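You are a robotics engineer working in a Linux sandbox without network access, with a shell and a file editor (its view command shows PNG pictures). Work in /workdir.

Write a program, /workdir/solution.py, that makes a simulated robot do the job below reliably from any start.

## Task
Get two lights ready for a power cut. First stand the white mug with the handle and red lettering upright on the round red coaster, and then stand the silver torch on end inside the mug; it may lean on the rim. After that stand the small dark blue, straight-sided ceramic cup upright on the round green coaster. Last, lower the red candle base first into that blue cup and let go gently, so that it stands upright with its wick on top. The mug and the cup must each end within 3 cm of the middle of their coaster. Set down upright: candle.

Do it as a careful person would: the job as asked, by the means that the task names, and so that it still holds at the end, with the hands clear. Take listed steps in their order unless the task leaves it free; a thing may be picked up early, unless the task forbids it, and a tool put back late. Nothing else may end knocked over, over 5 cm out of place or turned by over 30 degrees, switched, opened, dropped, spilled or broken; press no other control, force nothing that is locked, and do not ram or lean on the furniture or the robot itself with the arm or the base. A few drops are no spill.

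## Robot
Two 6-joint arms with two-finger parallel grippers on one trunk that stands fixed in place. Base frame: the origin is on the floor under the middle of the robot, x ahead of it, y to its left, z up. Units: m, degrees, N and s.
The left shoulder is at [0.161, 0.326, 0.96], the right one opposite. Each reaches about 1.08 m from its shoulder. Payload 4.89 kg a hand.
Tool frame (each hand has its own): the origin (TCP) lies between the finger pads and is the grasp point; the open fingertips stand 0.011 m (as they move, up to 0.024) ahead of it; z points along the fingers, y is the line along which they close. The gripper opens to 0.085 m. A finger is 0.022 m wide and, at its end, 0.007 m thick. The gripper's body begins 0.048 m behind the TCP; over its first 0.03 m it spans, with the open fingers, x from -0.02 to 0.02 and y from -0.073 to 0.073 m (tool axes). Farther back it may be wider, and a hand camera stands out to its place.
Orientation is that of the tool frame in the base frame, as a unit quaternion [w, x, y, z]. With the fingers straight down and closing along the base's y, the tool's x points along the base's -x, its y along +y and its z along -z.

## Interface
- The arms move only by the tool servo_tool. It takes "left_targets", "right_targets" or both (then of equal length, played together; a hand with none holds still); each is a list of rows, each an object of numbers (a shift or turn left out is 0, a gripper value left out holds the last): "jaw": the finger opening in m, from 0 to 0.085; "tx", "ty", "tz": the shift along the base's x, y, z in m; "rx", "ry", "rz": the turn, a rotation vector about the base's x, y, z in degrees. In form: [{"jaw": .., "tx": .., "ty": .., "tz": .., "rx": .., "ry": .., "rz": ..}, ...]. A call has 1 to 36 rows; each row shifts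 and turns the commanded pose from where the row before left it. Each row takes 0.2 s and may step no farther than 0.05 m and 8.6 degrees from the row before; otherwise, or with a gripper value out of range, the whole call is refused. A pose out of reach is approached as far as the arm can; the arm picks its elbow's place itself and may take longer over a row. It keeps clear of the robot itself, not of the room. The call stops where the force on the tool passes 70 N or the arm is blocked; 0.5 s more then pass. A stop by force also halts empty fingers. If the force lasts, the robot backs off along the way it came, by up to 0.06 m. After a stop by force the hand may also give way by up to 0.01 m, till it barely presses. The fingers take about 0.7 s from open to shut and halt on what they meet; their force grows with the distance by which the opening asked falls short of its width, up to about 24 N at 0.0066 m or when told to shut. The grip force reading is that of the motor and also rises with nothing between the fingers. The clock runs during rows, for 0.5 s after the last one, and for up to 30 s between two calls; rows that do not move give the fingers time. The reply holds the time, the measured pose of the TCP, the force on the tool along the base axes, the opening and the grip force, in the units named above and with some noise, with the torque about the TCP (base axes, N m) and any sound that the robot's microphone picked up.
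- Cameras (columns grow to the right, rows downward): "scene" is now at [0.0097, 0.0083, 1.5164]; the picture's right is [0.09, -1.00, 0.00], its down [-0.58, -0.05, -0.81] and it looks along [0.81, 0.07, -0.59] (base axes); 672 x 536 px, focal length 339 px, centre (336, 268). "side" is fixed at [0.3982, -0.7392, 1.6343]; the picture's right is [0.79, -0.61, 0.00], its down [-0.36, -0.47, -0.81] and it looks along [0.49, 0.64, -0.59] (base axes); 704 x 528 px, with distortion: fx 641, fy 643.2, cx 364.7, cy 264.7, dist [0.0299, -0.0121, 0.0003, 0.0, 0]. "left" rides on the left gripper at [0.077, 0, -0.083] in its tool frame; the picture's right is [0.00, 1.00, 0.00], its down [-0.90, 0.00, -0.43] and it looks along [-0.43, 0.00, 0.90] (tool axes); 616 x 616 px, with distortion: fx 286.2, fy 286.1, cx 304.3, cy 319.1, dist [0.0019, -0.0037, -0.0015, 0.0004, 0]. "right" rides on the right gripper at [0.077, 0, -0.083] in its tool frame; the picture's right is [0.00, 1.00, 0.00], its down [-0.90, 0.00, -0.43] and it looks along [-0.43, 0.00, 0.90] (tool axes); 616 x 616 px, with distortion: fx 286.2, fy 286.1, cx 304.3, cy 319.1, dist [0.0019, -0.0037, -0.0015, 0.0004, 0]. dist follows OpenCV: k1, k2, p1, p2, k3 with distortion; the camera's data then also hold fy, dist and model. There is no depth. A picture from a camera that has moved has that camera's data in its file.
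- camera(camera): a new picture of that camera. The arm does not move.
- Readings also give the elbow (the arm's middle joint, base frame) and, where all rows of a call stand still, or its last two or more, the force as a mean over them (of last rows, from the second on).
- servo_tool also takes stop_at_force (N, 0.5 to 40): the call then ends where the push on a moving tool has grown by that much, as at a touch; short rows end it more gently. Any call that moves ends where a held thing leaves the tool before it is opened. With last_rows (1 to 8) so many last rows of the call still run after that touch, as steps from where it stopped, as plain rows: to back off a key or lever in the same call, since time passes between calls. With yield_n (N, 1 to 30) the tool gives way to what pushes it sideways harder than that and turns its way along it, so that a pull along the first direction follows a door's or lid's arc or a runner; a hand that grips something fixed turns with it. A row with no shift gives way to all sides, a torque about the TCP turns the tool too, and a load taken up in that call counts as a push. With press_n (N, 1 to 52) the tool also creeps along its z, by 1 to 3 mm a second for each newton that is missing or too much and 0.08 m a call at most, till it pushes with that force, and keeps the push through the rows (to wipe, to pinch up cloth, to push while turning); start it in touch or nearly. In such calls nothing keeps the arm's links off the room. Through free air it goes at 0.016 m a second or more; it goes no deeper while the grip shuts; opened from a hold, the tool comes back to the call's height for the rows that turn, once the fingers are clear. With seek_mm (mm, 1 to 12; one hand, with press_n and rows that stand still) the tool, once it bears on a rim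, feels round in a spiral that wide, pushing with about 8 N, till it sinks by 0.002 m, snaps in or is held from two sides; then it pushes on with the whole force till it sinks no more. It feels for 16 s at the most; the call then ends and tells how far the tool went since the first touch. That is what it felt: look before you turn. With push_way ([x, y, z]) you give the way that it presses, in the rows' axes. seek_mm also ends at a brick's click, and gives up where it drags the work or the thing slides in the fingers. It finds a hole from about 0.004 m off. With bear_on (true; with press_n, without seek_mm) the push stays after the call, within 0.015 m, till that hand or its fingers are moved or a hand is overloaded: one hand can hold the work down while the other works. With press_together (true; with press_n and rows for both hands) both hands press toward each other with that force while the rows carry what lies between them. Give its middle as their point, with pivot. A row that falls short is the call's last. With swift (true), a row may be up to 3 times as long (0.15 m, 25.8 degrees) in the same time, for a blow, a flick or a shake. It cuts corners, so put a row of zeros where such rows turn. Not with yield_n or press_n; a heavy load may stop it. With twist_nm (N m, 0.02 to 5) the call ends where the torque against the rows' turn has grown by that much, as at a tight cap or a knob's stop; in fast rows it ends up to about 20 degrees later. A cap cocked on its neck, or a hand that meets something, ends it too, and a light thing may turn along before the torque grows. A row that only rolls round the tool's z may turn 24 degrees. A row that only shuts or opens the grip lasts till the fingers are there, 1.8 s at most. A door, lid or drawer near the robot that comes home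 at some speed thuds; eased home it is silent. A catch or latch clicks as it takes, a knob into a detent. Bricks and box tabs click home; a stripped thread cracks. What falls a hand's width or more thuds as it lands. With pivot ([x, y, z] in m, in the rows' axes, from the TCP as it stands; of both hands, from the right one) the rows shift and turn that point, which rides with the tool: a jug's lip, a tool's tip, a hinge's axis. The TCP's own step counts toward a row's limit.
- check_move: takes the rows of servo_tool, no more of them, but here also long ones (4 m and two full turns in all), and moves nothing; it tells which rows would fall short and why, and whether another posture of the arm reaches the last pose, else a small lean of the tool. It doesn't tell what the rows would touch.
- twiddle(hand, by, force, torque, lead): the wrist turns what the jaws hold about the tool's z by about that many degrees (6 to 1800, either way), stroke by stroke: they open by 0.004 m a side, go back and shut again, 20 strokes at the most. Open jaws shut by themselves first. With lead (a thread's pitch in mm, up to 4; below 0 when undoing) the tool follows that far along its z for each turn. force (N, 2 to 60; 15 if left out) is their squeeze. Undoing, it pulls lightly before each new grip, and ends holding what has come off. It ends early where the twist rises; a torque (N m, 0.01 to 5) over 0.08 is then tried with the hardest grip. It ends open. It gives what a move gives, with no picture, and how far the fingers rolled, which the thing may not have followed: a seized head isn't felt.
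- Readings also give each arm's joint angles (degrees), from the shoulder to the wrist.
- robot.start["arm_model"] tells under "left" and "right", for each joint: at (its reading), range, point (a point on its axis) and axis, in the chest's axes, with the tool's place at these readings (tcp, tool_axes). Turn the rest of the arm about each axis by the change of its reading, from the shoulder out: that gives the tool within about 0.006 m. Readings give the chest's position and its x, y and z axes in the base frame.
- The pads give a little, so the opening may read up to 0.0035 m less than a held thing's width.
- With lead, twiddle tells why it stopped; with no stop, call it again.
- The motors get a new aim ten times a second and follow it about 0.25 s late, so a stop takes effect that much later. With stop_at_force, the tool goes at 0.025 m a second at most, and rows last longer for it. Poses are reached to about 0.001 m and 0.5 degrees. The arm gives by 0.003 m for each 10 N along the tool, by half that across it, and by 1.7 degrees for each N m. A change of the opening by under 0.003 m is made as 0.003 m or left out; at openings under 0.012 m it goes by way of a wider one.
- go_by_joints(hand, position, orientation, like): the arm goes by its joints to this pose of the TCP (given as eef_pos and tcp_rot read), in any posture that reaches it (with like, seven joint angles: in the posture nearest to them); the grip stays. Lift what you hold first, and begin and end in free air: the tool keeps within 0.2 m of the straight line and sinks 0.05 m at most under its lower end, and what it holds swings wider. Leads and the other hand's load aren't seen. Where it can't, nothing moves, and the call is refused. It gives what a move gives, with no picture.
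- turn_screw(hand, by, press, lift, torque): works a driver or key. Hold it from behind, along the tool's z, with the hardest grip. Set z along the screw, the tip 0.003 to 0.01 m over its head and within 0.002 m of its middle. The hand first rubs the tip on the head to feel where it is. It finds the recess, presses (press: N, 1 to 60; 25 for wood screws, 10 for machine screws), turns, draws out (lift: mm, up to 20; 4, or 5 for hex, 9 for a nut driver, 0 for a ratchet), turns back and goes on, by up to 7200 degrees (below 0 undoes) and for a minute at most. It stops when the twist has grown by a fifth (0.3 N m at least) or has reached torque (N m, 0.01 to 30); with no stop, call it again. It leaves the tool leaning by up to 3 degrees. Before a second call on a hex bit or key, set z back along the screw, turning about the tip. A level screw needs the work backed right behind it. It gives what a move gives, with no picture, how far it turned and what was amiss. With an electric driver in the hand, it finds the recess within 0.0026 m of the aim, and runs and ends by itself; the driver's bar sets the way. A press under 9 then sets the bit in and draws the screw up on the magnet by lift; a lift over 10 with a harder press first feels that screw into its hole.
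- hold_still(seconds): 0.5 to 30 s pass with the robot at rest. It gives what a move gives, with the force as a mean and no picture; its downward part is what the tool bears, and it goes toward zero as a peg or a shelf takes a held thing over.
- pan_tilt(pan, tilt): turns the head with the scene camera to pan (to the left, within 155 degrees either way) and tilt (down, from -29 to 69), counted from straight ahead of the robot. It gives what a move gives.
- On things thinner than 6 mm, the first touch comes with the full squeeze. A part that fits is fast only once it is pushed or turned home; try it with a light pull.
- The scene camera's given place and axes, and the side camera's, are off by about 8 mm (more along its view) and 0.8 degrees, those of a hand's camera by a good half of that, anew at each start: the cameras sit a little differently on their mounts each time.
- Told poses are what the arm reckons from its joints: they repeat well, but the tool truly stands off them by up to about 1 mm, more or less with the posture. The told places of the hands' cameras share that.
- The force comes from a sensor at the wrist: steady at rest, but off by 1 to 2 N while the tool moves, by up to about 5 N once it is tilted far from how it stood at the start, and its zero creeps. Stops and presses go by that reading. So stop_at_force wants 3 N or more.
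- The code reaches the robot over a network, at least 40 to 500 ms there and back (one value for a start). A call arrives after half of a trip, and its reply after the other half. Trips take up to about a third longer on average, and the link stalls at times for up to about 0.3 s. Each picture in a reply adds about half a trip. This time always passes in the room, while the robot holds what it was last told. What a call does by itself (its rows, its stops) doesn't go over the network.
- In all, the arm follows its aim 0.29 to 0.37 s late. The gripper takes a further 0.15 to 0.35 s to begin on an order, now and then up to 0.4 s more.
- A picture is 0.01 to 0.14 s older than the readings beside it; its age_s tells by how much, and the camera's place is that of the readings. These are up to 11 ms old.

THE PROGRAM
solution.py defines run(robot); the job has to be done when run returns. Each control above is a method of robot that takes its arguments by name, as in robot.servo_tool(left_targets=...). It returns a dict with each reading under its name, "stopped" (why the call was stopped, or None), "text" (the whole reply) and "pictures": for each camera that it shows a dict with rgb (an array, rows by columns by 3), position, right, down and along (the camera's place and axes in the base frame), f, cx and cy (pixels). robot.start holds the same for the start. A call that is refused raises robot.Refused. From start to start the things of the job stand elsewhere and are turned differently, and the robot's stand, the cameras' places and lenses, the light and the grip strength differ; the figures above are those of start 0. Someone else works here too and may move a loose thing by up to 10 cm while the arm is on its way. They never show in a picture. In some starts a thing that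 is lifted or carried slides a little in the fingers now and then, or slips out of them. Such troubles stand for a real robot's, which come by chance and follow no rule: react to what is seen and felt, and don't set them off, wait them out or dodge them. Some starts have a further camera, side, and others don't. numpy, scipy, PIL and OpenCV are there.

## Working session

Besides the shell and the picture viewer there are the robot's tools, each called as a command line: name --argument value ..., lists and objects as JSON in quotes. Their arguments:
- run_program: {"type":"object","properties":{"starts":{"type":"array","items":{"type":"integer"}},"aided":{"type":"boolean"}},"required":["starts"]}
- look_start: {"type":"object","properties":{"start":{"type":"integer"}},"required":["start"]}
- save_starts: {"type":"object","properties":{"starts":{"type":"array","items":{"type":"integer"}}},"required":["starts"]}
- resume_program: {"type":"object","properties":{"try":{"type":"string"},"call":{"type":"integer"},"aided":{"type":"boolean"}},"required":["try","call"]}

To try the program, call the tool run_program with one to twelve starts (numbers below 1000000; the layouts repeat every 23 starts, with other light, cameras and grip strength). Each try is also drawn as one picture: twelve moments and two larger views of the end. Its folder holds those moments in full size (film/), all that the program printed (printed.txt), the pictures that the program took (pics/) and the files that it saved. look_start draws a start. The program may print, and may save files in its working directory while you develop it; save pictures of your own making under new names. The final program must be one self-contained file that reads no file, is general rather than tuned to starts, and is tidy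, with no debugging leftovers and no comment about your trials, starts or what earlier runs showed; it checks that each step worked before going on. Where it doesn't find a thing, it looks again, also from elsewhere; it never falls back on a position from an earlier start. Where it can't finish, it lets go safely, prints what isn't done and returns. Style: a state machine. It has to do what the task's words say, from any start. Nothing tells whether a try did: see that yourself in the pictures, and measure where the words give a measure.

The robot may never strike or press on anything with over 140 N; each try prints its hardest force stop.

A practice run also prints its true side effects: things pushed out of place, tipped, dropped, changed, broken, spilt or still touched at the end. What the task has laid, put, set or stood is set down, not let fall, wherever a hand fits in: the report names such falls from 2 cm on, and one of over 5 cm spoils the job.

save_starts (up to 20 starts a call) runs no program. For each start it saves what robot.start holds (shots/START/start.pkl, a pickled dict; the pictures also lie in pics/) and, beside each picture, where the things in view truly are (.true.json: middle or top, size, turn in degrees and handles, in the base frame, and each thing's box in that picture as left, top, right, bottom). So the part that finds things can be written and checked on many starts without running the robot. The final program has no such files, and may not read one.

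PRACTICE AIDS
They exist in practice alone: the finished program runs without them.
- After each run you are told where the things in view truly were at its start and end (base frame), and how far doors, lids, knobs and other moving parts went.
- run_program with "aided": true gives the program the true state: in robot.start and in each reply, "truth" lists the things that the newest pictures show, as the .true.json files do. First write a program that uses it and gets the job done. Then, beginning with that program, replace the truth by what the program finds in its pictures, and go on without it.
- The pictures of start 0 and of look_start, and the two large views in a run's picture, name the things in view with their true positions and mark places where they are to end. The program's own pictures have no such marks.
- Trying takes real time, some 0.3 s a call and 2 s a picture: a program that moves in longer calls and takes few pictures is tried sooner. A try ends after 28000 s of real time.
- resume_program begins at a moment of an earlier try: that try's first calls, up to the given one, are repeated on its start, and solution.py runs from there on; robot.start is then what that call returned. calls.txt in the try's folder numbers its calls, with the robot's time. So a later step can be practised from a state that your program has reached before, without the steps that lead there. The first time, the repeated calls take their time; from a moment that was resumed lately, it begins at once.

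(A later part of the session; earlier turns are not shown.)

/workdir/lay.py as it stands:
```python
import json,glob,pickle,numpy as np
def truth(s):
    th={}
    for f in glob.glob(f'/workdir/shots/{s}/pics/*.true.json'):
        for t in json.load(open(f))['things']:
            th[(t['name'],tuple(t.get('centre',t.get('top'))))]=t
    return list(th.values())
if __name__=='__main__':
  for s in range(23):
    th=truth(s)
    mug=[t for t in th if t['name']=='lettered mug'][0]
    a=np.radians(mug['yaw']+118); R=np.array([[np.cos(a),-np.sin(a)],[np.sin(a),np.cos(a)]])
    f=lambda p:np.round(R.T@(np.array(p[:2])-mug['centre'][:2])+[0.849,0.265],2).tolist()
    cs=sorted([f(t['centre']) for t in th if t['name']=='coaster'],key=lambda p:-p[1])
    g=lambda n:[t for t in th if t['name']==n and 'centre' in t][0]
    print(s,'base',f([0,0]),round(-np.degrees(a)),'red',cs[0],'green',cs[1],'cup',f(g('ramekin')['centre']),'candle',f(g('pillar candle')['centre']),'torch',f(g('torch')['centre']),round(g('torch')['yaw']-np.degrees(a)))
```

View /workdir/view/a.png

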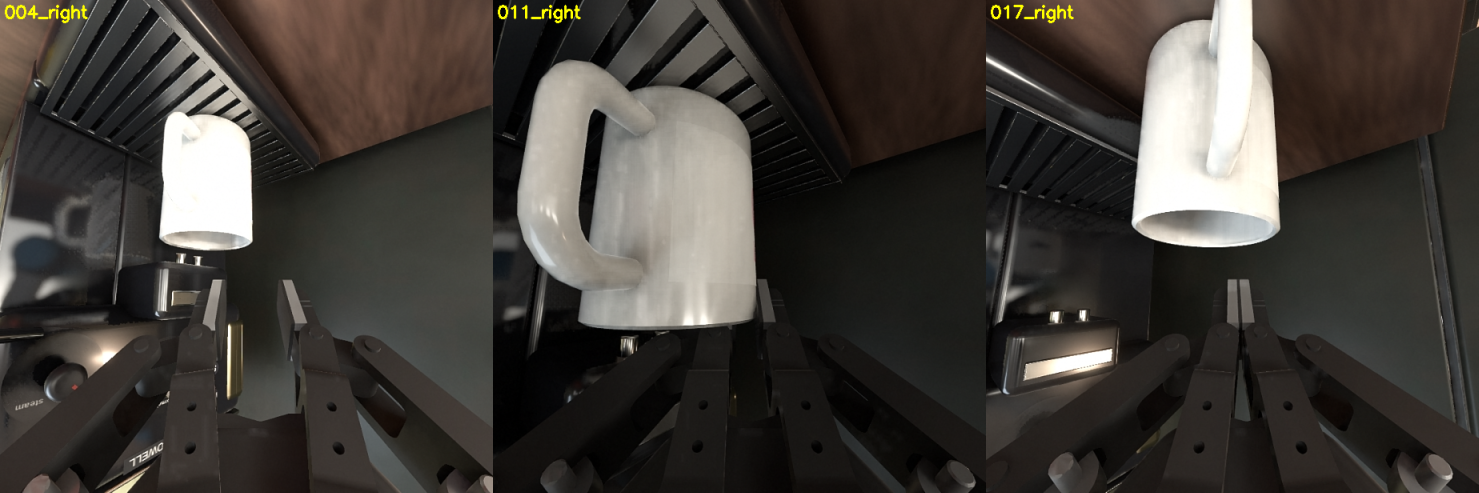

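```bash
cd /workdir; ls; wc -l parts/*.py explore.py e3.py; cat parts/p1_geometry.py
```

```text
cal0_left.npy
cal0_right.npy
cam.py
e2.py
e3.py
explore.py
fing.pkl
lay.py
m.py
mont.py
parts
pics
runs
shots
solution.py
start0
summ.py
t_fing.py
t_fing2.py
t_kin.py
t_plan.py
t_sift.py
view
  252 parts/p1_geometry.py
  304 parts/p2_world.py
   22 explore.py
   41 e3.py
  619 total
"""Get two lights ready: mug on the red coaster, torch in the mug, cup on the green coaster, candle in the cup.

A state machine (class Job) takes the first step that does not hold yet, looks, plans a grasp and a
set-down for either arm, carries it out under force guards and looks again to see that it worked.
Lengths are metres, angles radians; a pose is a 4 x 4 matrix in the base frame.
"""
import itertools
from dataclasses import dataclass, replace

import cv2
import numpy as np
from scipy import ndimage
from scipy.optimize import least_squares
from scipy.sparse.csgraph import dijkstra
from scipy.spatial.transform import Rotation

X, Y, UP = np.eye(3)
DEG = np.pi / 180


# ---------------------------------------------------------------- geometry

def norm(v):
    return np.linalg.norm(v, axis=-1)


def unit(v):
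    return v / np.maximum(norm(v), 1e-12)[..., None]


def dot(a, b):
    return (a * b).sum(-1)


def level(angle):
    """Level unit vectors with these headings."""
    return np.stack([np.cos(angle), np.sin(angle), np.zeros_like(angle, dtype=float)], -1)


def heading(v):
    return np.arctan2(v[..., 1], v[..., 0])


def wrap(angle):
    return (angle + np.pi) % (2 * np.pi) - np.pi


def make_pose(place, x, z):
    """Poses from their origins and their x and z axes."""
    place, x, z = np.broadcast_arrays(place, x, z)
    pose = np.zeros(place.shape[:-1] + (4, 4))
    pose[..., :3, :] = np.stack([x, np.cross(z, x), z, place], -1)
    pose[..., 3, 3] = 1
    return pose


def tool_pose(place, toward, tilt, flip=1):
    """Fingers tilted from straight down toward a heading; flip 1 has the camera below, -1 on top."""
    way, tilt = level(np.asarray(toward)), np.asarray(tilt)[..., None]
    x = -(way * np.cos(tilt) + UP * np.sin(tilt)) * np.asarray(flip)[..., None]
    return make_pose(place, x, way * np.sin(tilt) - UP * np.cos(tilt))


def origin(pose):
    return pose[..., :3, 3]


def shifted(pose, by):
    pose = pose.copy()
    pose[..., :3, 3] += by
    return pose


def apply(pose, points):
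    """Points (n, 3), given in the frame of each pose, in the base frame."""
    return points @ np.swapaxes(pose[..., :3, :3], -1, -2) + pose[..., None, :3, 3]


def turn_between(a, b):
    """The rotation vector, in base axes, that turns pose a to pose b."""
    return Rotation.from_matrix(b[..., :3, :3] @ np.swapaxes(a[..., :3, :3], -1, -2)).as_rotvec()


def twisted(step):
    """The small pose change made of a shift step[:3] and a rotation vector step[3:]."""
    pose = np.eye(4)
    pose[:3, :3], pose[:3, 3] = Rotation.from_rotvec(step[3:]).as_matrix(), step[:3]
    return pose


def line_between(a, b, spacing=0.008):
    """Poses on the straight way from a to b, both included."""
    shift, turn = origin(b) - origin(a), turn_between(a, b)
    share = np.linspace(0, 1, int(max(norm(shift), 0.2 * norm(turn)) / spacing) + 2)[:, None]
    poses = np.tile(a, (len(share), 1, 1))
    poses[:, :3, :3] = Rotation.from_rotvec(share * turn).as_matrix() @ a[:3, :3]
    return shifted(poses, share * shift)


def grid(*axes):
    """All combinations of the given values, one array for each."""
    return [a.ravel() for a in np.meshgrid(*axes, indexing="ij")]


# ---------------------------------------------------------------- solids

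@dataclass
class Box:
    pose: np.ndarray
    half: np.ndarray

    def distance(self, points):
        out = np.abs((points - origin(self.pose)) @ self.pose[:3, :3]) - self.half
        return norm(np.maximum(out, 0)) + np.minimum(out.max(-1), 0)


@dataclass
class Rod:
    """A solid cylinder between two points."""
    start: np.ndarray
    end: np.ndarray
    radius: float

    def distance(self, points):
        axis, rel = unit(self.end - self.start), points - (self.start + self.end) / 2
        along = rel @ axis
        side = np.sqrt(np.maximum(dot(rel, rel) - along ** 2, 0)) - self.radius
        cap = np.abs(along) - norm(self.end - self.start) / 2
        return np.hypot(np.maximum(side, 0), np.maximum(cap, 0)) + np.minimum(np.maximum(side, cap), 0)


def gap_to(solids, balls):
    """The least distance from any of the solids to each set of balls (..., n, 4: centre and radius)."""
    gap = np.full(balls.shape[:-2], np.inf)
    for solid in solids:
        gap = np.minimum(gap, (solid.distance(balls[..., :3]) - balls[..., 3]).min(-1))
    return gap


def place_balls(pose, balls):
    centres = apply(pose, balls[:, :3])
    return np.concatenate([centres, np.broadcast_to(balls[:, 3:], centres.shape[:-1] + (1,))], -1)


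# ---------------------------------------------------------------- the arms

OPEN = 0.085


def fingertip(jaw):
    """How far the fingertips stand ahead of the TCP at this opening."""
    return 0.024 - 0.013 * (jaw / OPEN) ** 2


def hand_balls(jaw):
    """Balls in the tool frame that cover the fingers, the gripper's body and what is mounted on it."""
    tip, half = fingertip(jaw), jaw / 2
    balls = [(0.081, 0, -0.0985, 0.022), (0.052, 0, -0.115, 0.012), (-0.044, 0, -0.092, 0.019),
             (-0.044, 0, -0.11, 0.019), (0, 0, -0.082, 0.028), (0, 0, -0.125, 0.042)]
    for s in (-1, 1):
        balls += [(x, s * (half + 0.004), tip - back, 0.006) for x in (-0.006, 0.006) for back in (0.006, 0.017)]
        balls += [(0, s * (half + 0.008), tip - 0.031, 0.012), (0, s * (half + 0.014), tip - 0.047, 0.016),
                  (0, s * (half / 2 + 0.008), tip / 2 - 0.066, 0.02), (0, s * (0.05 + half / 5), tip - 0.074, 0.016),
                  (0, s * 0.045, -0.085, 0.022)]
    return np.array(balls)


class Arm:
    """Kinematics of one six-joint arm, in its elbow-up posture, for many poses at once."""

    def __init__(self, name, start):
        model = start["arm_model"][name]
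        point, across = np.array(model["point"]), np.array(model["axis"][1])
        self.name = name
        self.base = point[0] + start["chest position"]
        self.side = -np.sign(self.base[1])
        self.upper, self.fore = (norm(np.cross(point[i + 1] - point[i], across)) for i in (2, 3))
        self.offset = abs((point[5] - point[0]) @ across)
        self.shoulder = abs((point[1] - point[0]) @ across)
        self.wrist = abs((point[6] - point[5]) @ model["axis"][5])
        self.hand = abs((model["tcp"] - point[5]) @ model["axis"][6])
        self.low, self.high = np.delete(model["range"], 2, 0).T * DEG + [[4 * DEG], [-4 * DEG]]
        self.low[2], self.low[4], self.high[4] = 10 * DEG, 15 * DEG, 165 * DEG

    def _axes(self, q):
        """The arm's outward and inward directions and those of its two wrist links."""
        out = level(self.side * q[..., 0])
        inward = self.side * np.cross(UP, out)
        pitch = (q[..., 1] + q[..., 2] - q[..., 3])[..., None]
        link = out * np.cos(pitch) - UP * np.sin(pitch)
        down = -UP * np.cos(pitch) - out * np.sin(pitch)
        return out, inward, link, down * np.sin(q[..., 4:5]) + inward * np.cos(q[..., 4:5])

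    def _joints(self, q):
        out, inward, link, z = self._axes(q)
        a, b = q[..., 1:2], q[..., 1:2] + q[..., 2:3]
        elbow = self.base + self.upper * (out * np.sin(a) + UP * np.cos(a))
        wrist1 = elbow + self.fore * (out * np.sin(b) + UP * np.cos(b))
        wrist2 = wrist1 + self.offset * inward
        return elbow, wrist1, wrist2, wrist2 + self.wrist * link, inward, link, z

    def pose(self, q):
        *_, wrist3, _, link, z = self._joints(q)
        roll = self.side * q[..., 5:6]
        return make_pose(wrist3 + self.hand * z, -link * np.cos(roll) - np.cross(z, link) * np.sin(roll), z)

    def solve(self, pose):
        """Joint angles for these tool poses; NaN where a pose is out of reach."""
        x, z = pose[..., :3, 0], pose[..., :3, 2]
        wrist3 = origin(pose) - self.hand * z - self.base
        with np.errstate(invalid="ignore", divide="ignore"):
            yaw = heading(wrist3) - self.side * np.arcsin(self.offset / norm(wrist3[..., :2]))
            out = level(yaw)
            q5 = np.arccos(np.clip(self.side * dot(z, np.cross(UP, out)), -1, 1))
            pitch = np.arctan2(-dot(z, out), -z[..., 2])
            link = out * np.cos(pitch)[..., None] - UP * np.sin(pitch)[..., None]
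            wrist1 = wrist3 - self.wrist * link
            r, h = dot(wrist1, out), wrist1[..., 2]
            q3 = np.arccos((r * r + h * h - self.upper ** 2 - self.fore ** 2) / (2 * self.upper * self.fore))
            q2 = np.arctan2(r, h) - np.arctan2(self.fore * np.sin(q3), self.upper + self.fore * np.cos(q3))
            q6 = self.side * np.arctan2(-dot(x, np.cross(z, link)), -dot(x, link))
            q = np.stack([self.side * wrap(yaw), q2, q3, q2 + q3 - pitch, q5, q6], -1)
            return np.where(((q >= self.low) & (q <= self.high)).all(-1, keepdims=True), q, np.nan)

    def links(self, q):
        """Start, end and radius of each link behind the gripper, from the shoulder out."""
        elbow, wrist1, wrist2, wrist3, inward, link, z = self._joints(q)
        aside = self.shoulder * inward
        return [(self.base + aside, elbow + aside, 0.066), (elbow + aside, elbow, 0.066), (elbow, wrist1, 0.047),
                (wrist1 - 0.015 * inward, wrist2, 0.047), (wrist2 - 0.025 * link, wrist3, 0.045),
                (wrist3 - 0.03 * z, wrist3 + 0.09 * z, 0.043)]

    def link_balls(self, q):
        balls = []
        for (start, end, radius), count in zip(self.links(q), (7, 3, 10, 5, 4, 4)):
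            balls += [np.concatenate([start + share * (end - start), np.full(end.shape[:-1] + (1,), radius)], -1)
                      for share in np.linspace(0, 1, count)]
        return np.stack(balls, -2)

    def own_gap(self, q, balls):
        """The least distance of balls at the hand from the arm's own upper arm and forearm."""
        gap = np.inf
        for start, end, radius in self.links(q)[:3]:
            run, rel = (end - start)[..., None, :], balls[..., :3] - start[..., None, :]
            share = np.clip(dot(rel, run) / dot(run, run), 0, 1)
            gap = np.minimum(gap, (norm(rel - share[..., None] * run) - balls[..., 3]).min(-1) - radius)
        return gap

    def strain(self, q):
        """A cost that grows as the arm nears its full stretch, a straight wrist or a joint's end."""
        near = np.maximum(0, 1 - np.minimum(q - self.low, self.high - q) / (25 * DEG))
        return (near ** 2).sum(-1)
```

```bash
cd /workdir; cat parts/p2_world.py; cat explore.py e3.py; cat t_plan.py
```

```text
# ---------------------------------------------------------------- the things of the job

@dataclass(frozen=True, eq=False)
class Shape:
    """A round thing: its radius at several heights over its foot, and its wall and floor if it is hollow."""
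    name: str
    colour: str
    heights: tuple
    radii: tuple
    wall: float = 0.0
    floor: float = 0.0

    @property
    def height(self):
        return self.heights[-1]

    @property
    def radius(self):
        return max(self.radii)

    def radius_at(self, height):
        return np.interp(height, self.heights, self.radii)

    def balls(self, size=0.008):
        """Balls in the thing's own frame that line its surface."""
        size = min(size, self.height / 2)
        height, angle = grid(np.linspace(size, self.height - size, int(self.height / 0.025) + 2),
                             np.linspace(0, 2 * np.pi, int(self.radius / 0.004) + 1, endpoint=False))
        centres = level(angle) * (self.radius_at(height) - size)[:, None] + UP * height[:, None]
        if self is MUG:
            centres = np.vstack([centres, HANDLE])
        return np.c_[centres, np.full(len(centres), size)]


MUG = Shape("white mug", "white", (0, 0.008, 0.098), (0.034, 0.039, 0.04), wall=0.003, floor=0.006)
TORCH = Shape("torch", "silver", (0, 0.105, 0.123, 0.167), (0.0145, 0.0145, 0.022, 0.022))
CUP = Shape("blue cup", "blue", (0, 0.045), (0.038, 0.042), wall=0.004, floor=0.004)
CANDLE = Shape("candle", "red", (0, 0.09), (0.026, 0.026))
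RED_COASTER = Shape("red coaster", "red", (0, 0.006), (0.046, 0.046), floor=0.006)
GREEN_COASTER = Shape("green coaster", "green", (0, 0.006), (0.046, 0.046), floor=0.006)
COASTERS = (RED_COASTER, GREEN_COASTER)
SHAPES = (CUP, CANDLE, GREEN_COASTER, RED_COASTER, MUG, TORCH)
STEPS = ((MUG, RED_COASTER), (TORCH, MUG), (CUP, GREEN_COASTER), (CANDLE, CUP))
HANDLE = np.array([(0.052, 0, 0.022), (0.066, 0, 0.027), (0.073, 0, 0.04), (0.073, 0, 0.055), (0.072, 0, 0.069),
                   (0.065, 0, 0.079), (0.052, 0, 0.082)])


@dataclass(eq=False)
class Thing:
    """A shape at a pose: the origin is the middle of its foot, z its axis, x the way to a handle."""
    shape: Shape
    pose: np.ndarray

    @property
    def foot(self):
        return origin(self.pose)

    @property
    def axis(self):
        return self.pose[:3, 2]

    @property
    def middle(self):
        return self.foot + self.axis * self.shape.height / 2

    @property
    def lean(self):
        return np.arccos(np.clip(self.axis[2], -1, 1))

    def balls(self):
        return place_balls(self.pose, self.shape.balls())

    def handle(self):
        if self.shape is not MUG:
            return []
        return [Box(shifted(self.pose, self.pose[:3, :3] @ (0.06, 0, 0.052)), np.array([0.02, 0.006, 0.036]))]

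    def solids(self):
        wick = 0.008 * (self.shape is CANDLE)
        return [Rod(self.foot, self.foot + self.axis * (self.shape.height + wick), self.shape.radius)] + self.handle()


# ---------------------------------------------------------------- the kitchen

WORKTOP = 0.91
TRAY = ((0.165, 0.33), (-0.285, -0.055), (0, 0.039))
FREE_TOP = ((0.0, 0.62), (-0.93, 0.0))
FURNITURE = {
    "worktop": ((0, 0.7), (-3, 0), (-0.9, 0)),
    "drip tray": TRAY,
    "fridge": ((-0.085, 0.7), (-0.01, 1.3), (-0.9, 1.3)),
    "wall": ((0.61, 0.9), (-3, 0), (0, 1.3)),
    "tilted window": ((0.52, 0.7), (-1.5, -0.25), (0.35, 1.3)),
    "machine": ((0.315, 0.6), (-0.295, -0.045), (0, 0.38)),
    "machine's panel": ((0.275, 0.4), (-0.285, -0.05), (0.2, 0.34)),
    "spout": ((0.25, 0.33), (-0.21, -0.13), (0.158, 0.21)),
    "steam wand": ((0.228, 0.3), (-0.345, -0.322), (0.1, 0.2)),
    "steam pipe": ((0.24, 0.33), (-0.335, -0.28), (0.18, 0.22)),
    "glasses": ((0.41, 0.62), (-0.415, -0.33), (0, 0.15)),
    "front glass": ((0.44, 0.62), (-0.49, -0.41), (0, 0.085)),
    "beakers": ((0.515, 0.62), (-0.62, -0.46), (0, 0.16)),
    "stacked cups": ((0.515, 0.62), (-0.74, -0.645), (0, 0.205)),
    "tap": ((0.25, 0.62), (-1.3, -1.07), (0, 0.55)),
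    "dishes": ((0.1, 0.62), (-1.8, -1.15), (0, 0.14)),
    "island": ((-2.3, -1.35), (-2.6, -0.3), (-0.9, 0.35)),
}


class Kitchen:
    """The furniture, as boxes in the frame of the worktop's corner at the fridge: x in, y left, z up."""

    def __init__(self, frame):
        self.frame = frame
        self.inward = frame[:3, 0]
        self.boxes = {name: Box(shifted(frame, frame[:3, :3] @ np.mean(span, 1)), np.ptp(span, axis=1) / 2)
                      for name, span in FURNITURE.items()}

    def local(self, points):
        return (points - origin(self.frame)) @ self.frame[:3, :3]

    def solids(self, without=()):
        return [box for name, box in self.boxes.items() if name not in without]

    def on_tray(self, points):
        spot, span = self.local(points)[..., :2], np.array(TRAY[:2])
        return ((spot > span[:, 0]) & (spot < span[:, 1])).all(-1)

    def top_at(self, points):
        return WORKTOP + TRAY[2][1] * self.on_tray(points)

    def spots(self, spacing, room=0.012):
        """Points on the worktop and the drip tray with this much room round them."""
        x, y = grid(*(np.arange(low, high, spacing) for low, high in FREE_TOP))
        points = apply(self.frame, np.c_[x, y, np.zeros(len(x))])
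        points[:, 2] = self.top_at(points)
        balls = np.c_[points + 0.03 * UP, np.full(len(x), room)][:, None]
        return points[gap_to(self.solids(("worktop", "drip tray")), balls) > 0]


# ---------------------------------------------------------------- routes

MARGIN = 0.018


class Space:
    """Where one arm can go among the given solids, with its fingers at an opening and maybe a load."""

    def __init__(self, arm, solids, jaw, load=None):
        self.arm, self.solids = arm, solids
        self.hand = hand_balls(jaw) if load is None else np.vstack([hand_balls(jaw), load])

    def gap(self, q):
        """The clearance of each posture; -1 for one that is out of reach."""
        gap = np.full(q.shape[:-1], -1.0)
        valid = ~np.isnan(q[..., 0])
        q = q[valid]
        if len(q):
            hand = place_balls(self.arm.pose(q), self.hand)
            balls = np.concatenate([self.arm.link_balls(q), hand], -2)
            gap[valid] = np.minimum(gap_to(self.solids, balls), self.arm.own_gap(q, hand))
        return gap

    def gaps_along(self, poses):
        """The clearance at each pose of a path; -1 throughout if the joints cannot follow it."""
        q = self.arm.solve(poses)
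        if np.isnan(q).any() or np.abs(np.diff(q, axis=0)).max() > 20 * DEG:
            return np.full(len(poses), -1.0)
        return self.gap(q)

    def route(self, start, goal, keep_level=False):
        """Corner poses of a short, clear way from start to goal, or None."""
        ends = np.array([start, goal])
        end_gaps = self.gap(self.arm.solve(ends))
        if end_gaps.min() <= -1:
            return None

        def needed(poses):
            away = norm(origin(poses)[:, None] - origin(ends))
            return np.minimum(MARGIN, (end_gaps - 0.002 + 0.2 * away).min(-1))

        def passable(a, b):
            poses = line_between(a, b, 0.012)
            return (self.gaps_along(poses) >= needed(poses)).all()

        if passable(start, goal):
            return [goal]
        for spread in (0.05, 0.12):
            nodes = self._waypoints(ends, spread, keep_level)
            nodes = np.concatenate([ends, nodes[self.gap(self.arm.solve(nodes)) >= needed(nodes)]])
            corners = self._search(nodes, passable)
            if corners is not None:
                return corners
        return None

    def _waypoints(self, ends, spread, keep_level, count=260):
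        """Poses to try a way through: over and behind both ends, and scattered between them."""
        random = np.random.default_rng(0)
        near = [shifted(end, UP * rise - unit(end[:3, 2] * (1, 1, 0)) * back) for end in ends
                for rise in (0, 0.02, 0.05, 0.1, 0.17) for back in (0, 0.06, 0.14) if rise or back]
        q, share = self.arm.solve(ends), random.uniform(0, 1, (count, 1))
        poses = self.arm.pose(q[0] + share * (q[1] - q[0]))
        turns = random.normal(0, 2 * spread, (count, 3))
        if keep_level:
            poses[:, :3, :3] = ends[0, :3, :3]
            turns = UP * (turns + share * turn_between(*ends))
        poses[:, :3, :3] = Rotation.from_rotvec(turns).as_matrix() @ poses[:, :3, :3]
        scatter = random.normal(0, spread, (count, 3))
        scatter[:, 2] = np.abs(scatter[:, 2])
        return np.concatenate([near, shifted(poses, scatter)])

    def _search(self, nodes, passable, patience=250):
        """The shortest way from node 0 to node 1; a leg is tested only when such a way uses it."""
        q, place = self.arm.solve(nodes), origin(nodes)
        length = norm(place[:, None] - place) + 0.1 * norm(q[:, None] - q)
        cost = length + 0.02 + 0.3 * length ** 2
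        tested = set()
        for _ in range(patience):
            _, before = dijkstra(cost, indices=1, return_predecessors=True)
            way = [0]
            while way[-1] > 1 or way == [0]:
                way.append(before[way[-1]])
            if way[-1] != 1:
                return None
            for a, b in zip(way, way[1:]):
                if (a, b) not in tested and not passable(nodes[a], nodes[b]):
                    cost[a, b] = cost[b, a] = np.inf
                    break
                tested.add((a, b))
            else:
                return list(nodes[way[1:]])
        return None


# ---------------------------------------------------------------- grasps

HEADINGS = np.arange(0, 360, 10) * DEG
STANDOFF = 0.1


@dataclass
class Grip:
    """A way to hold a shape: the tool's pose in the shape's frame, and the openings before and while holding."""
    pose: np.ndarray
    approach_jaw: float
    widths: tuple
    cost: float


def rim_grips(shape):
    """One finger inside the wall and one outside, with the part of the pads under the rim centred on the wall."""
    for tilt, side, flip in itertools.product(np.array([0, 15, 30, 40, 48, 55, 62]) * DEG, (-1, 1), (1, -1)):
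        depth = np.interp(tilt, (30 * DEG, 62 * DEG), (0.028, 0.018))
        behind = min(depth * np.tan(tilt), 0.0375 * np.sin(tilt))
        ahead = min(depth / max(np.tan(tilt), 1e-6), 0.022 * np.cos(tilt))
        corner = np.array([(behind - ahead) / 2, side * (shape.radius - 0.003), shape.height - depth])
        pose = tool_pose(corner, 0.0, tilt, flip)
        pose = shifted(pose, -0.024 * pose[:3, 2] - 0.011 * flip * pose[:3, 0])
        yield Grip(pose, 0.03, (0.0015, 0.024), 0.5 * (flip < 0) + (max(tilt - 25 * DEG, 0) / (35 * DEG)) ** 2)


def body_grips(shape, height, tilts, best_tilt, lying):
    """Both fingers outside, at a height on the axis; a lying thing is taken a little above its axis."""
    width = 2 * shape.radius_at(height)
    for tilt, flip in itertools.product(np.array(tilts) * DEG, (1, -1)):
        clear = max(0.0, 0.028 - shape.radius) * lying
        pose = tool_pose(np.array([-clear, 0, height]), 0.0, tilt, flip)
        yield Grip(pose, min(width + 0.033, OPEN), (width - 0.01, width + 0.006),
                   0.5 * (flip < 0) + 0.5 * ((tilt / DEG - best_tilt) / 30) ** 2)


def grips_for(thing):
    shape, lying = thing.shape, thing.lean > 50 * DEG
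    if shape.wall:
        return list(rim_grips(shape))
    if shape is TORCH:
        return list(body_grips(shape, 0.138, (40, 48, 56, 64, 72), 52, lying))
    return list(body_grips(shape, 0.068, (0, 15, 30, 40, 48, 55, 62), 45 if lying else 20, lying))


def spun(pose, angles):
    """A pose turned about its own z by each of the angles."""
    return pose @ make_pose(np.zeros(3), level(np.asarray(angles)), UP)


def backed(pose, distance):
    return shifted(pose, -distance * pose[..., :3, 2])


def spins_for(thing):
    """The turns about its axis from which a thing may be taken: any if it stands, from above if it lies."""
    if thing.lean < 50 * DEG:
        return HEADINGS
    return np.array([heading(-UP @ thing.pose[:3, :3])])


def rest_pose(support):
    """The upright pose of a thing that stands in the middle of a coaster, the mug or the cup."""
    return make_pose(support.foot + UP * support.shape.floor, X, UP)


def hover_height(support):
    return 0.025 + (support.shape.height - support.shape.floor if support is not None else 0)

import pickle
def pose_of(r,h):
    w,x,y,z=r[h+'_tcp_rot']; T=np.eye(4); T[:3,:3]=Rotation.from_quat([x,y,z,w]).as_matrix(); T[:3,3]=r[h+'_eef_pos']; return T
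class Ex:
    def __init__(s,robot): s.robot=robot; s.r=robot.start; s.log=[]
    def go(s,h,T,jaw=None,step=0.04,**kw):
        T0=pose_of(s.r,h)
        d=origin(T)-origin(T0); v=turn_between(T0,T)/DEG
        n=int(max(norm(d)/step,norm(v)/8))+1
        row=dict(zip(['tx','ty','tz','rx','ry','rz'],[float(k)/n for k in [*d,*v]]))
        if jaw is not None: row['jaw']=jaw
        s.r=s.robot.servo_tool(**{h+'_targets':[row]*n},**kw); s.show(h)
    def show(s,h):
        r=s.r; print(r['time_s'],r['stopped'],r[h+'_eef_pos'],'F',r[h+'_wrist_force'],'M',r[h+'_wrist_torque'],'gap',r[h+'_finger_gap'],r[h+'_grip_force'],[ (k,r[k]) for k in r if 'sound' in k or 'hear' in k])
    def jaw(s,h,j):
        s.r=s.robot.servo_tool(**{h+'_targets':[dict(jaw=j)]}); s.show(h)
    def pic(s,c):
        r=s.robot.camera(camera=c); s.log.append((c,r,{k:v for k,v in s.r.items() if k!='pictures'})); return r
    def truth(s,name,c='scene'):
        for t in s.r.get('truth',[]):
            if t['name']==name and 'centre' in t: print('   ',name,t['centre'],t['yaw'],t['tilt'],t['foot_top_z'])
def run(robot):
    x=Ex(robot); h='right'; arm=Arm(h,robot.start)
    k=Kitchen(make_pose(np.array([0.617,0.452,0.91]),X,UP))
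    U=lambda s,p,a=0: Thing(s,make_pose(np.array(p),level(np.array(a*DEG)),UP))
    u=level(np.array(58*DEG))
    T={MUG:U(MUG,[0.858,0.282,0.949],-118),RED_COASTER:U(RED_COASTER,[0.974,-0.135,0.91]),GREEN_COASTER:U(GREEN_COASTER,[0.786,-0.339,0.91]),CUP:U(CUP,[0.968,-0.308,0.91]),CANDLE:U(CANDLE,[0.665,-0.293,0.91]),TORCH:Thing(TORCH,make_pose(np.array([0.724,-0.168,0.932])-0.0835*u,-UP,u))}
    names={MUG:'lettered mug',TORCH:'torch',CUP:'ramekin',CANDLE:'pillar candle'}
    def travel(sp,goal,lv=False):
        way=sp.route(pose_of(x.r,h),goal,lv); print('way',None if way is None else len(way))
        for p in way: x.go(h,p,step=0.03)
    def still():
        x.r=robot.hold_still(seconds=0.6); x.show(h)
    for (shape,sup),tilt in zip(STEPS,(55,56,40,15)):
        th=T[shape]; others=k.solids()+[s for sh,t in T.items() if sh is not shape for s in t.solids()]
        goal=rest_pose(T[sup]); best=None
        for g in grips_for(th):
            if abs(np.arccos(-g.pose[2,2])/DEG-tilt)>1 or g.pose[0,0]>0: continue
            sp=Space(arm,[s for s in others if s is not k.boxes['worktop']]+th.handle(),g.approach_jaw)
            def cost(P,Q):
                q=arm.solve(P); q2=arm.solve(Q); gap=np.minimum(sp.gap(q),sp.gap(q2))
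                return np.where(gap>0.002,arm.strain(q)+0.5*(np.maximum(0,0.03-gap)/0.03)**2+0.2*(q[:,4]-np.pi/2)**2,np.inf)
            P=spun(th.pose,spins_for(th))@g.pose; c1=cost(P,backed(P,STANDOFF))
            Q=spun(goal,HEADINGS)@g.pose; c2=cost(Q,shifted(Q,UP*hover_height(T[sup])))
            c=c1.min()+c2.min()
            if best is None or c<best[0]: best=(c,g,P[c1.argmin()],Q[c2.argmin()])
        c,g,P,Q=best; print('==',shape.name,c,heading(P[:3,2])/DEG,heading(Q[:3,2])/DEG)
        x.jaw(h,g.approach_jaw)
        travel(Space(arm,others+th.solids(),g.approach_jaw),backed(P,STANDOFF)); x.pic(h); still()
        x.go(h,backed(P,0.04)); x.go(h,P,step=0.005,stop_at_force=6); x.truth(names[shape])
        x.jaw(h,0.0); still(); x.truth(names[shape]); x.pic(h)
        L=shifted(P,UP*(0.006 if shape is MUG else 0.03)); x.go(h,L,step=0.005); still(); x.truth(names[shape])
        if shape is MUG: L=shifted(L,-X*0.11); x.go(h,L,step=0.015); still(); x.truth(names[shape])
        x.pic(h); x.pic('side')
        inhand=np.linalg.inv(P)@th.pose
        sp=Space(arm,others,0.02,place_balls(inhand,shape.balls()))
        H=shifted(Q,UP*hover_height(T[sup])); travel(sp,H,shape is not TORCH); still(); x.truth(names[shape]); x.pic(h); x.pic('side')
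        x.go(h,shifted(Q,UP*0.012),step=0.005,stop_at_force=5)
        x.go(h,shifted(Q,-UP*0.01),step=0.0015,stop_at_force=4); print('   touch at',x.r[h+'_eef_pos'][2]-Q[2,3]); still(); x.truth(names[shape])
        x.jaw(h,min(0.085,x.r[h+'_finger_gap']+0.012)); x.truth(names[shape]); x.jaw(h,g.approach_jaw); x.truth(names[shape])
        x.go(h,backed(pose_of(x.r,h),0.1),step=0.015); x.truth(names[shape]); x.pic(h); x.pic('side')
        T[shape]=Thing(shape,Q@inhand)
exec(open('parts/p1_geometry.py').read()+open('parts/p2_world.py').read())
import pickle,time
from lay import truth
def world(s):
    th=truth(s); st=pickle.load(open(f'shots/{s}/start.pkl','rb'))
    g=lambda n:[t for t in th if t['name']==n and 'centre' in t]
    mug=g('lettered mug')[0]; a=(mug['yaw']+118)*DEG
    R=make_pose(np.zeros(3),level(np.array(a)),UP)
    fr=shifted(R,np.array([*mug['centre'][:2],0.91])+R[:3,:3]@[0.617-0.849,0.452-0.265,0])
    k=Kitchen(fr); T={}
    up=lambda t:make_pose(np.array([*t['centre'][:2],t['foot_top_z'][0]]),level(np.array(t['yaw']*DEG)),UP)
    m=up(mug); T[MUG]=Thing(MUG,shifted(m,-0.0195*m[:3,0]))
    cs=sorted(g('coaster'),key=lambda t:-k.local(np.array(t['centre']))[1])
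    T[RED_COASTER]=Thing(RED_COASTER,up(cs[0])); T[GREEN_COASTER]=Thing(GREEN_COASTER,up(cs[1]))
    T[CUP]=Thing(CUP,up(g('ramekin')[0])); T[CANDLE]=Thing(CANDLE,up(g('pillar candle')[0]))
    t=g('torch')[0]; u=level(np.array(t['yaw']*DEG)); T[TORCH]=Thing(TORCH,make_pose(np.array(t['centre'])-0.0835*u,-UP,u))
    return st,k,T
if __name__=='__main__':
  for s in range(23):
    st,k,T=world(s); arms=[Arm(h,st) for h in ('left','right')]; line=f'{s:2d}'; t0=time.time()
    for shape,sup in STEPS:
        th=T[shape]; others=[x for sh,t in T.items() if sh not in (shape,) for x in t.solids()]
        goal=rest_pose(T[sup]); line+=' | '+shape.name[-3:]
        for arm in arms:
            best=None
            for g in grips_for(th):
                sp=Space(arm,k.solids(('worktop',))+others+th.handle()+[Box(shifted(k.boxes['worktop'].pose,-0.004*UP),k.boxes['worktop'].half)],g.approach_jaw)
                def cost(P,Q):
                    q=arm.solve(P); q2=arm.solve(Q); gap=np.minimum(sp.gap(q),sp.gap(q2))
                    return np.where(gap>0.002,arm.strain(q)+0.5*(np.maximum(0,0.03-gap)/0.03)**2+0.2*(q[:,4]-np.pi/2)**2,np.inf),gap,q
                P=spun(th.pose,spins_for(th))@g.pose; c1,g1,q1=cost(P,backed(P,STANDOFF))
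                Q=spun(goal,HEADINGS)@g.pose; c2,g2,q2=cost(Q,shifted(Q,UP*hover_height(T[sup])))
                c=c1.min()+c2.min()+g.cost
                if np.isfinite(c) and (best is None or c<best[0]): best=(c,np.arccos(-g.pose[2,2])/DEG,'f' if g.pose[0,0]>0 else ' ',g1[c1.argmin()],g2[c2.argmin()])
            line+=f' {arm.name[0]}:'+('      -        ' if best is None else '%.1f %2.0f%s %3.0f %3.0f'%(best[0],best[1],best[2],best[3]*1000,best[4]*1000))
        T[shape]=Thing(shape,spun(goal,-1.5) )
    print(line,round(time.time()-t0,1))
```

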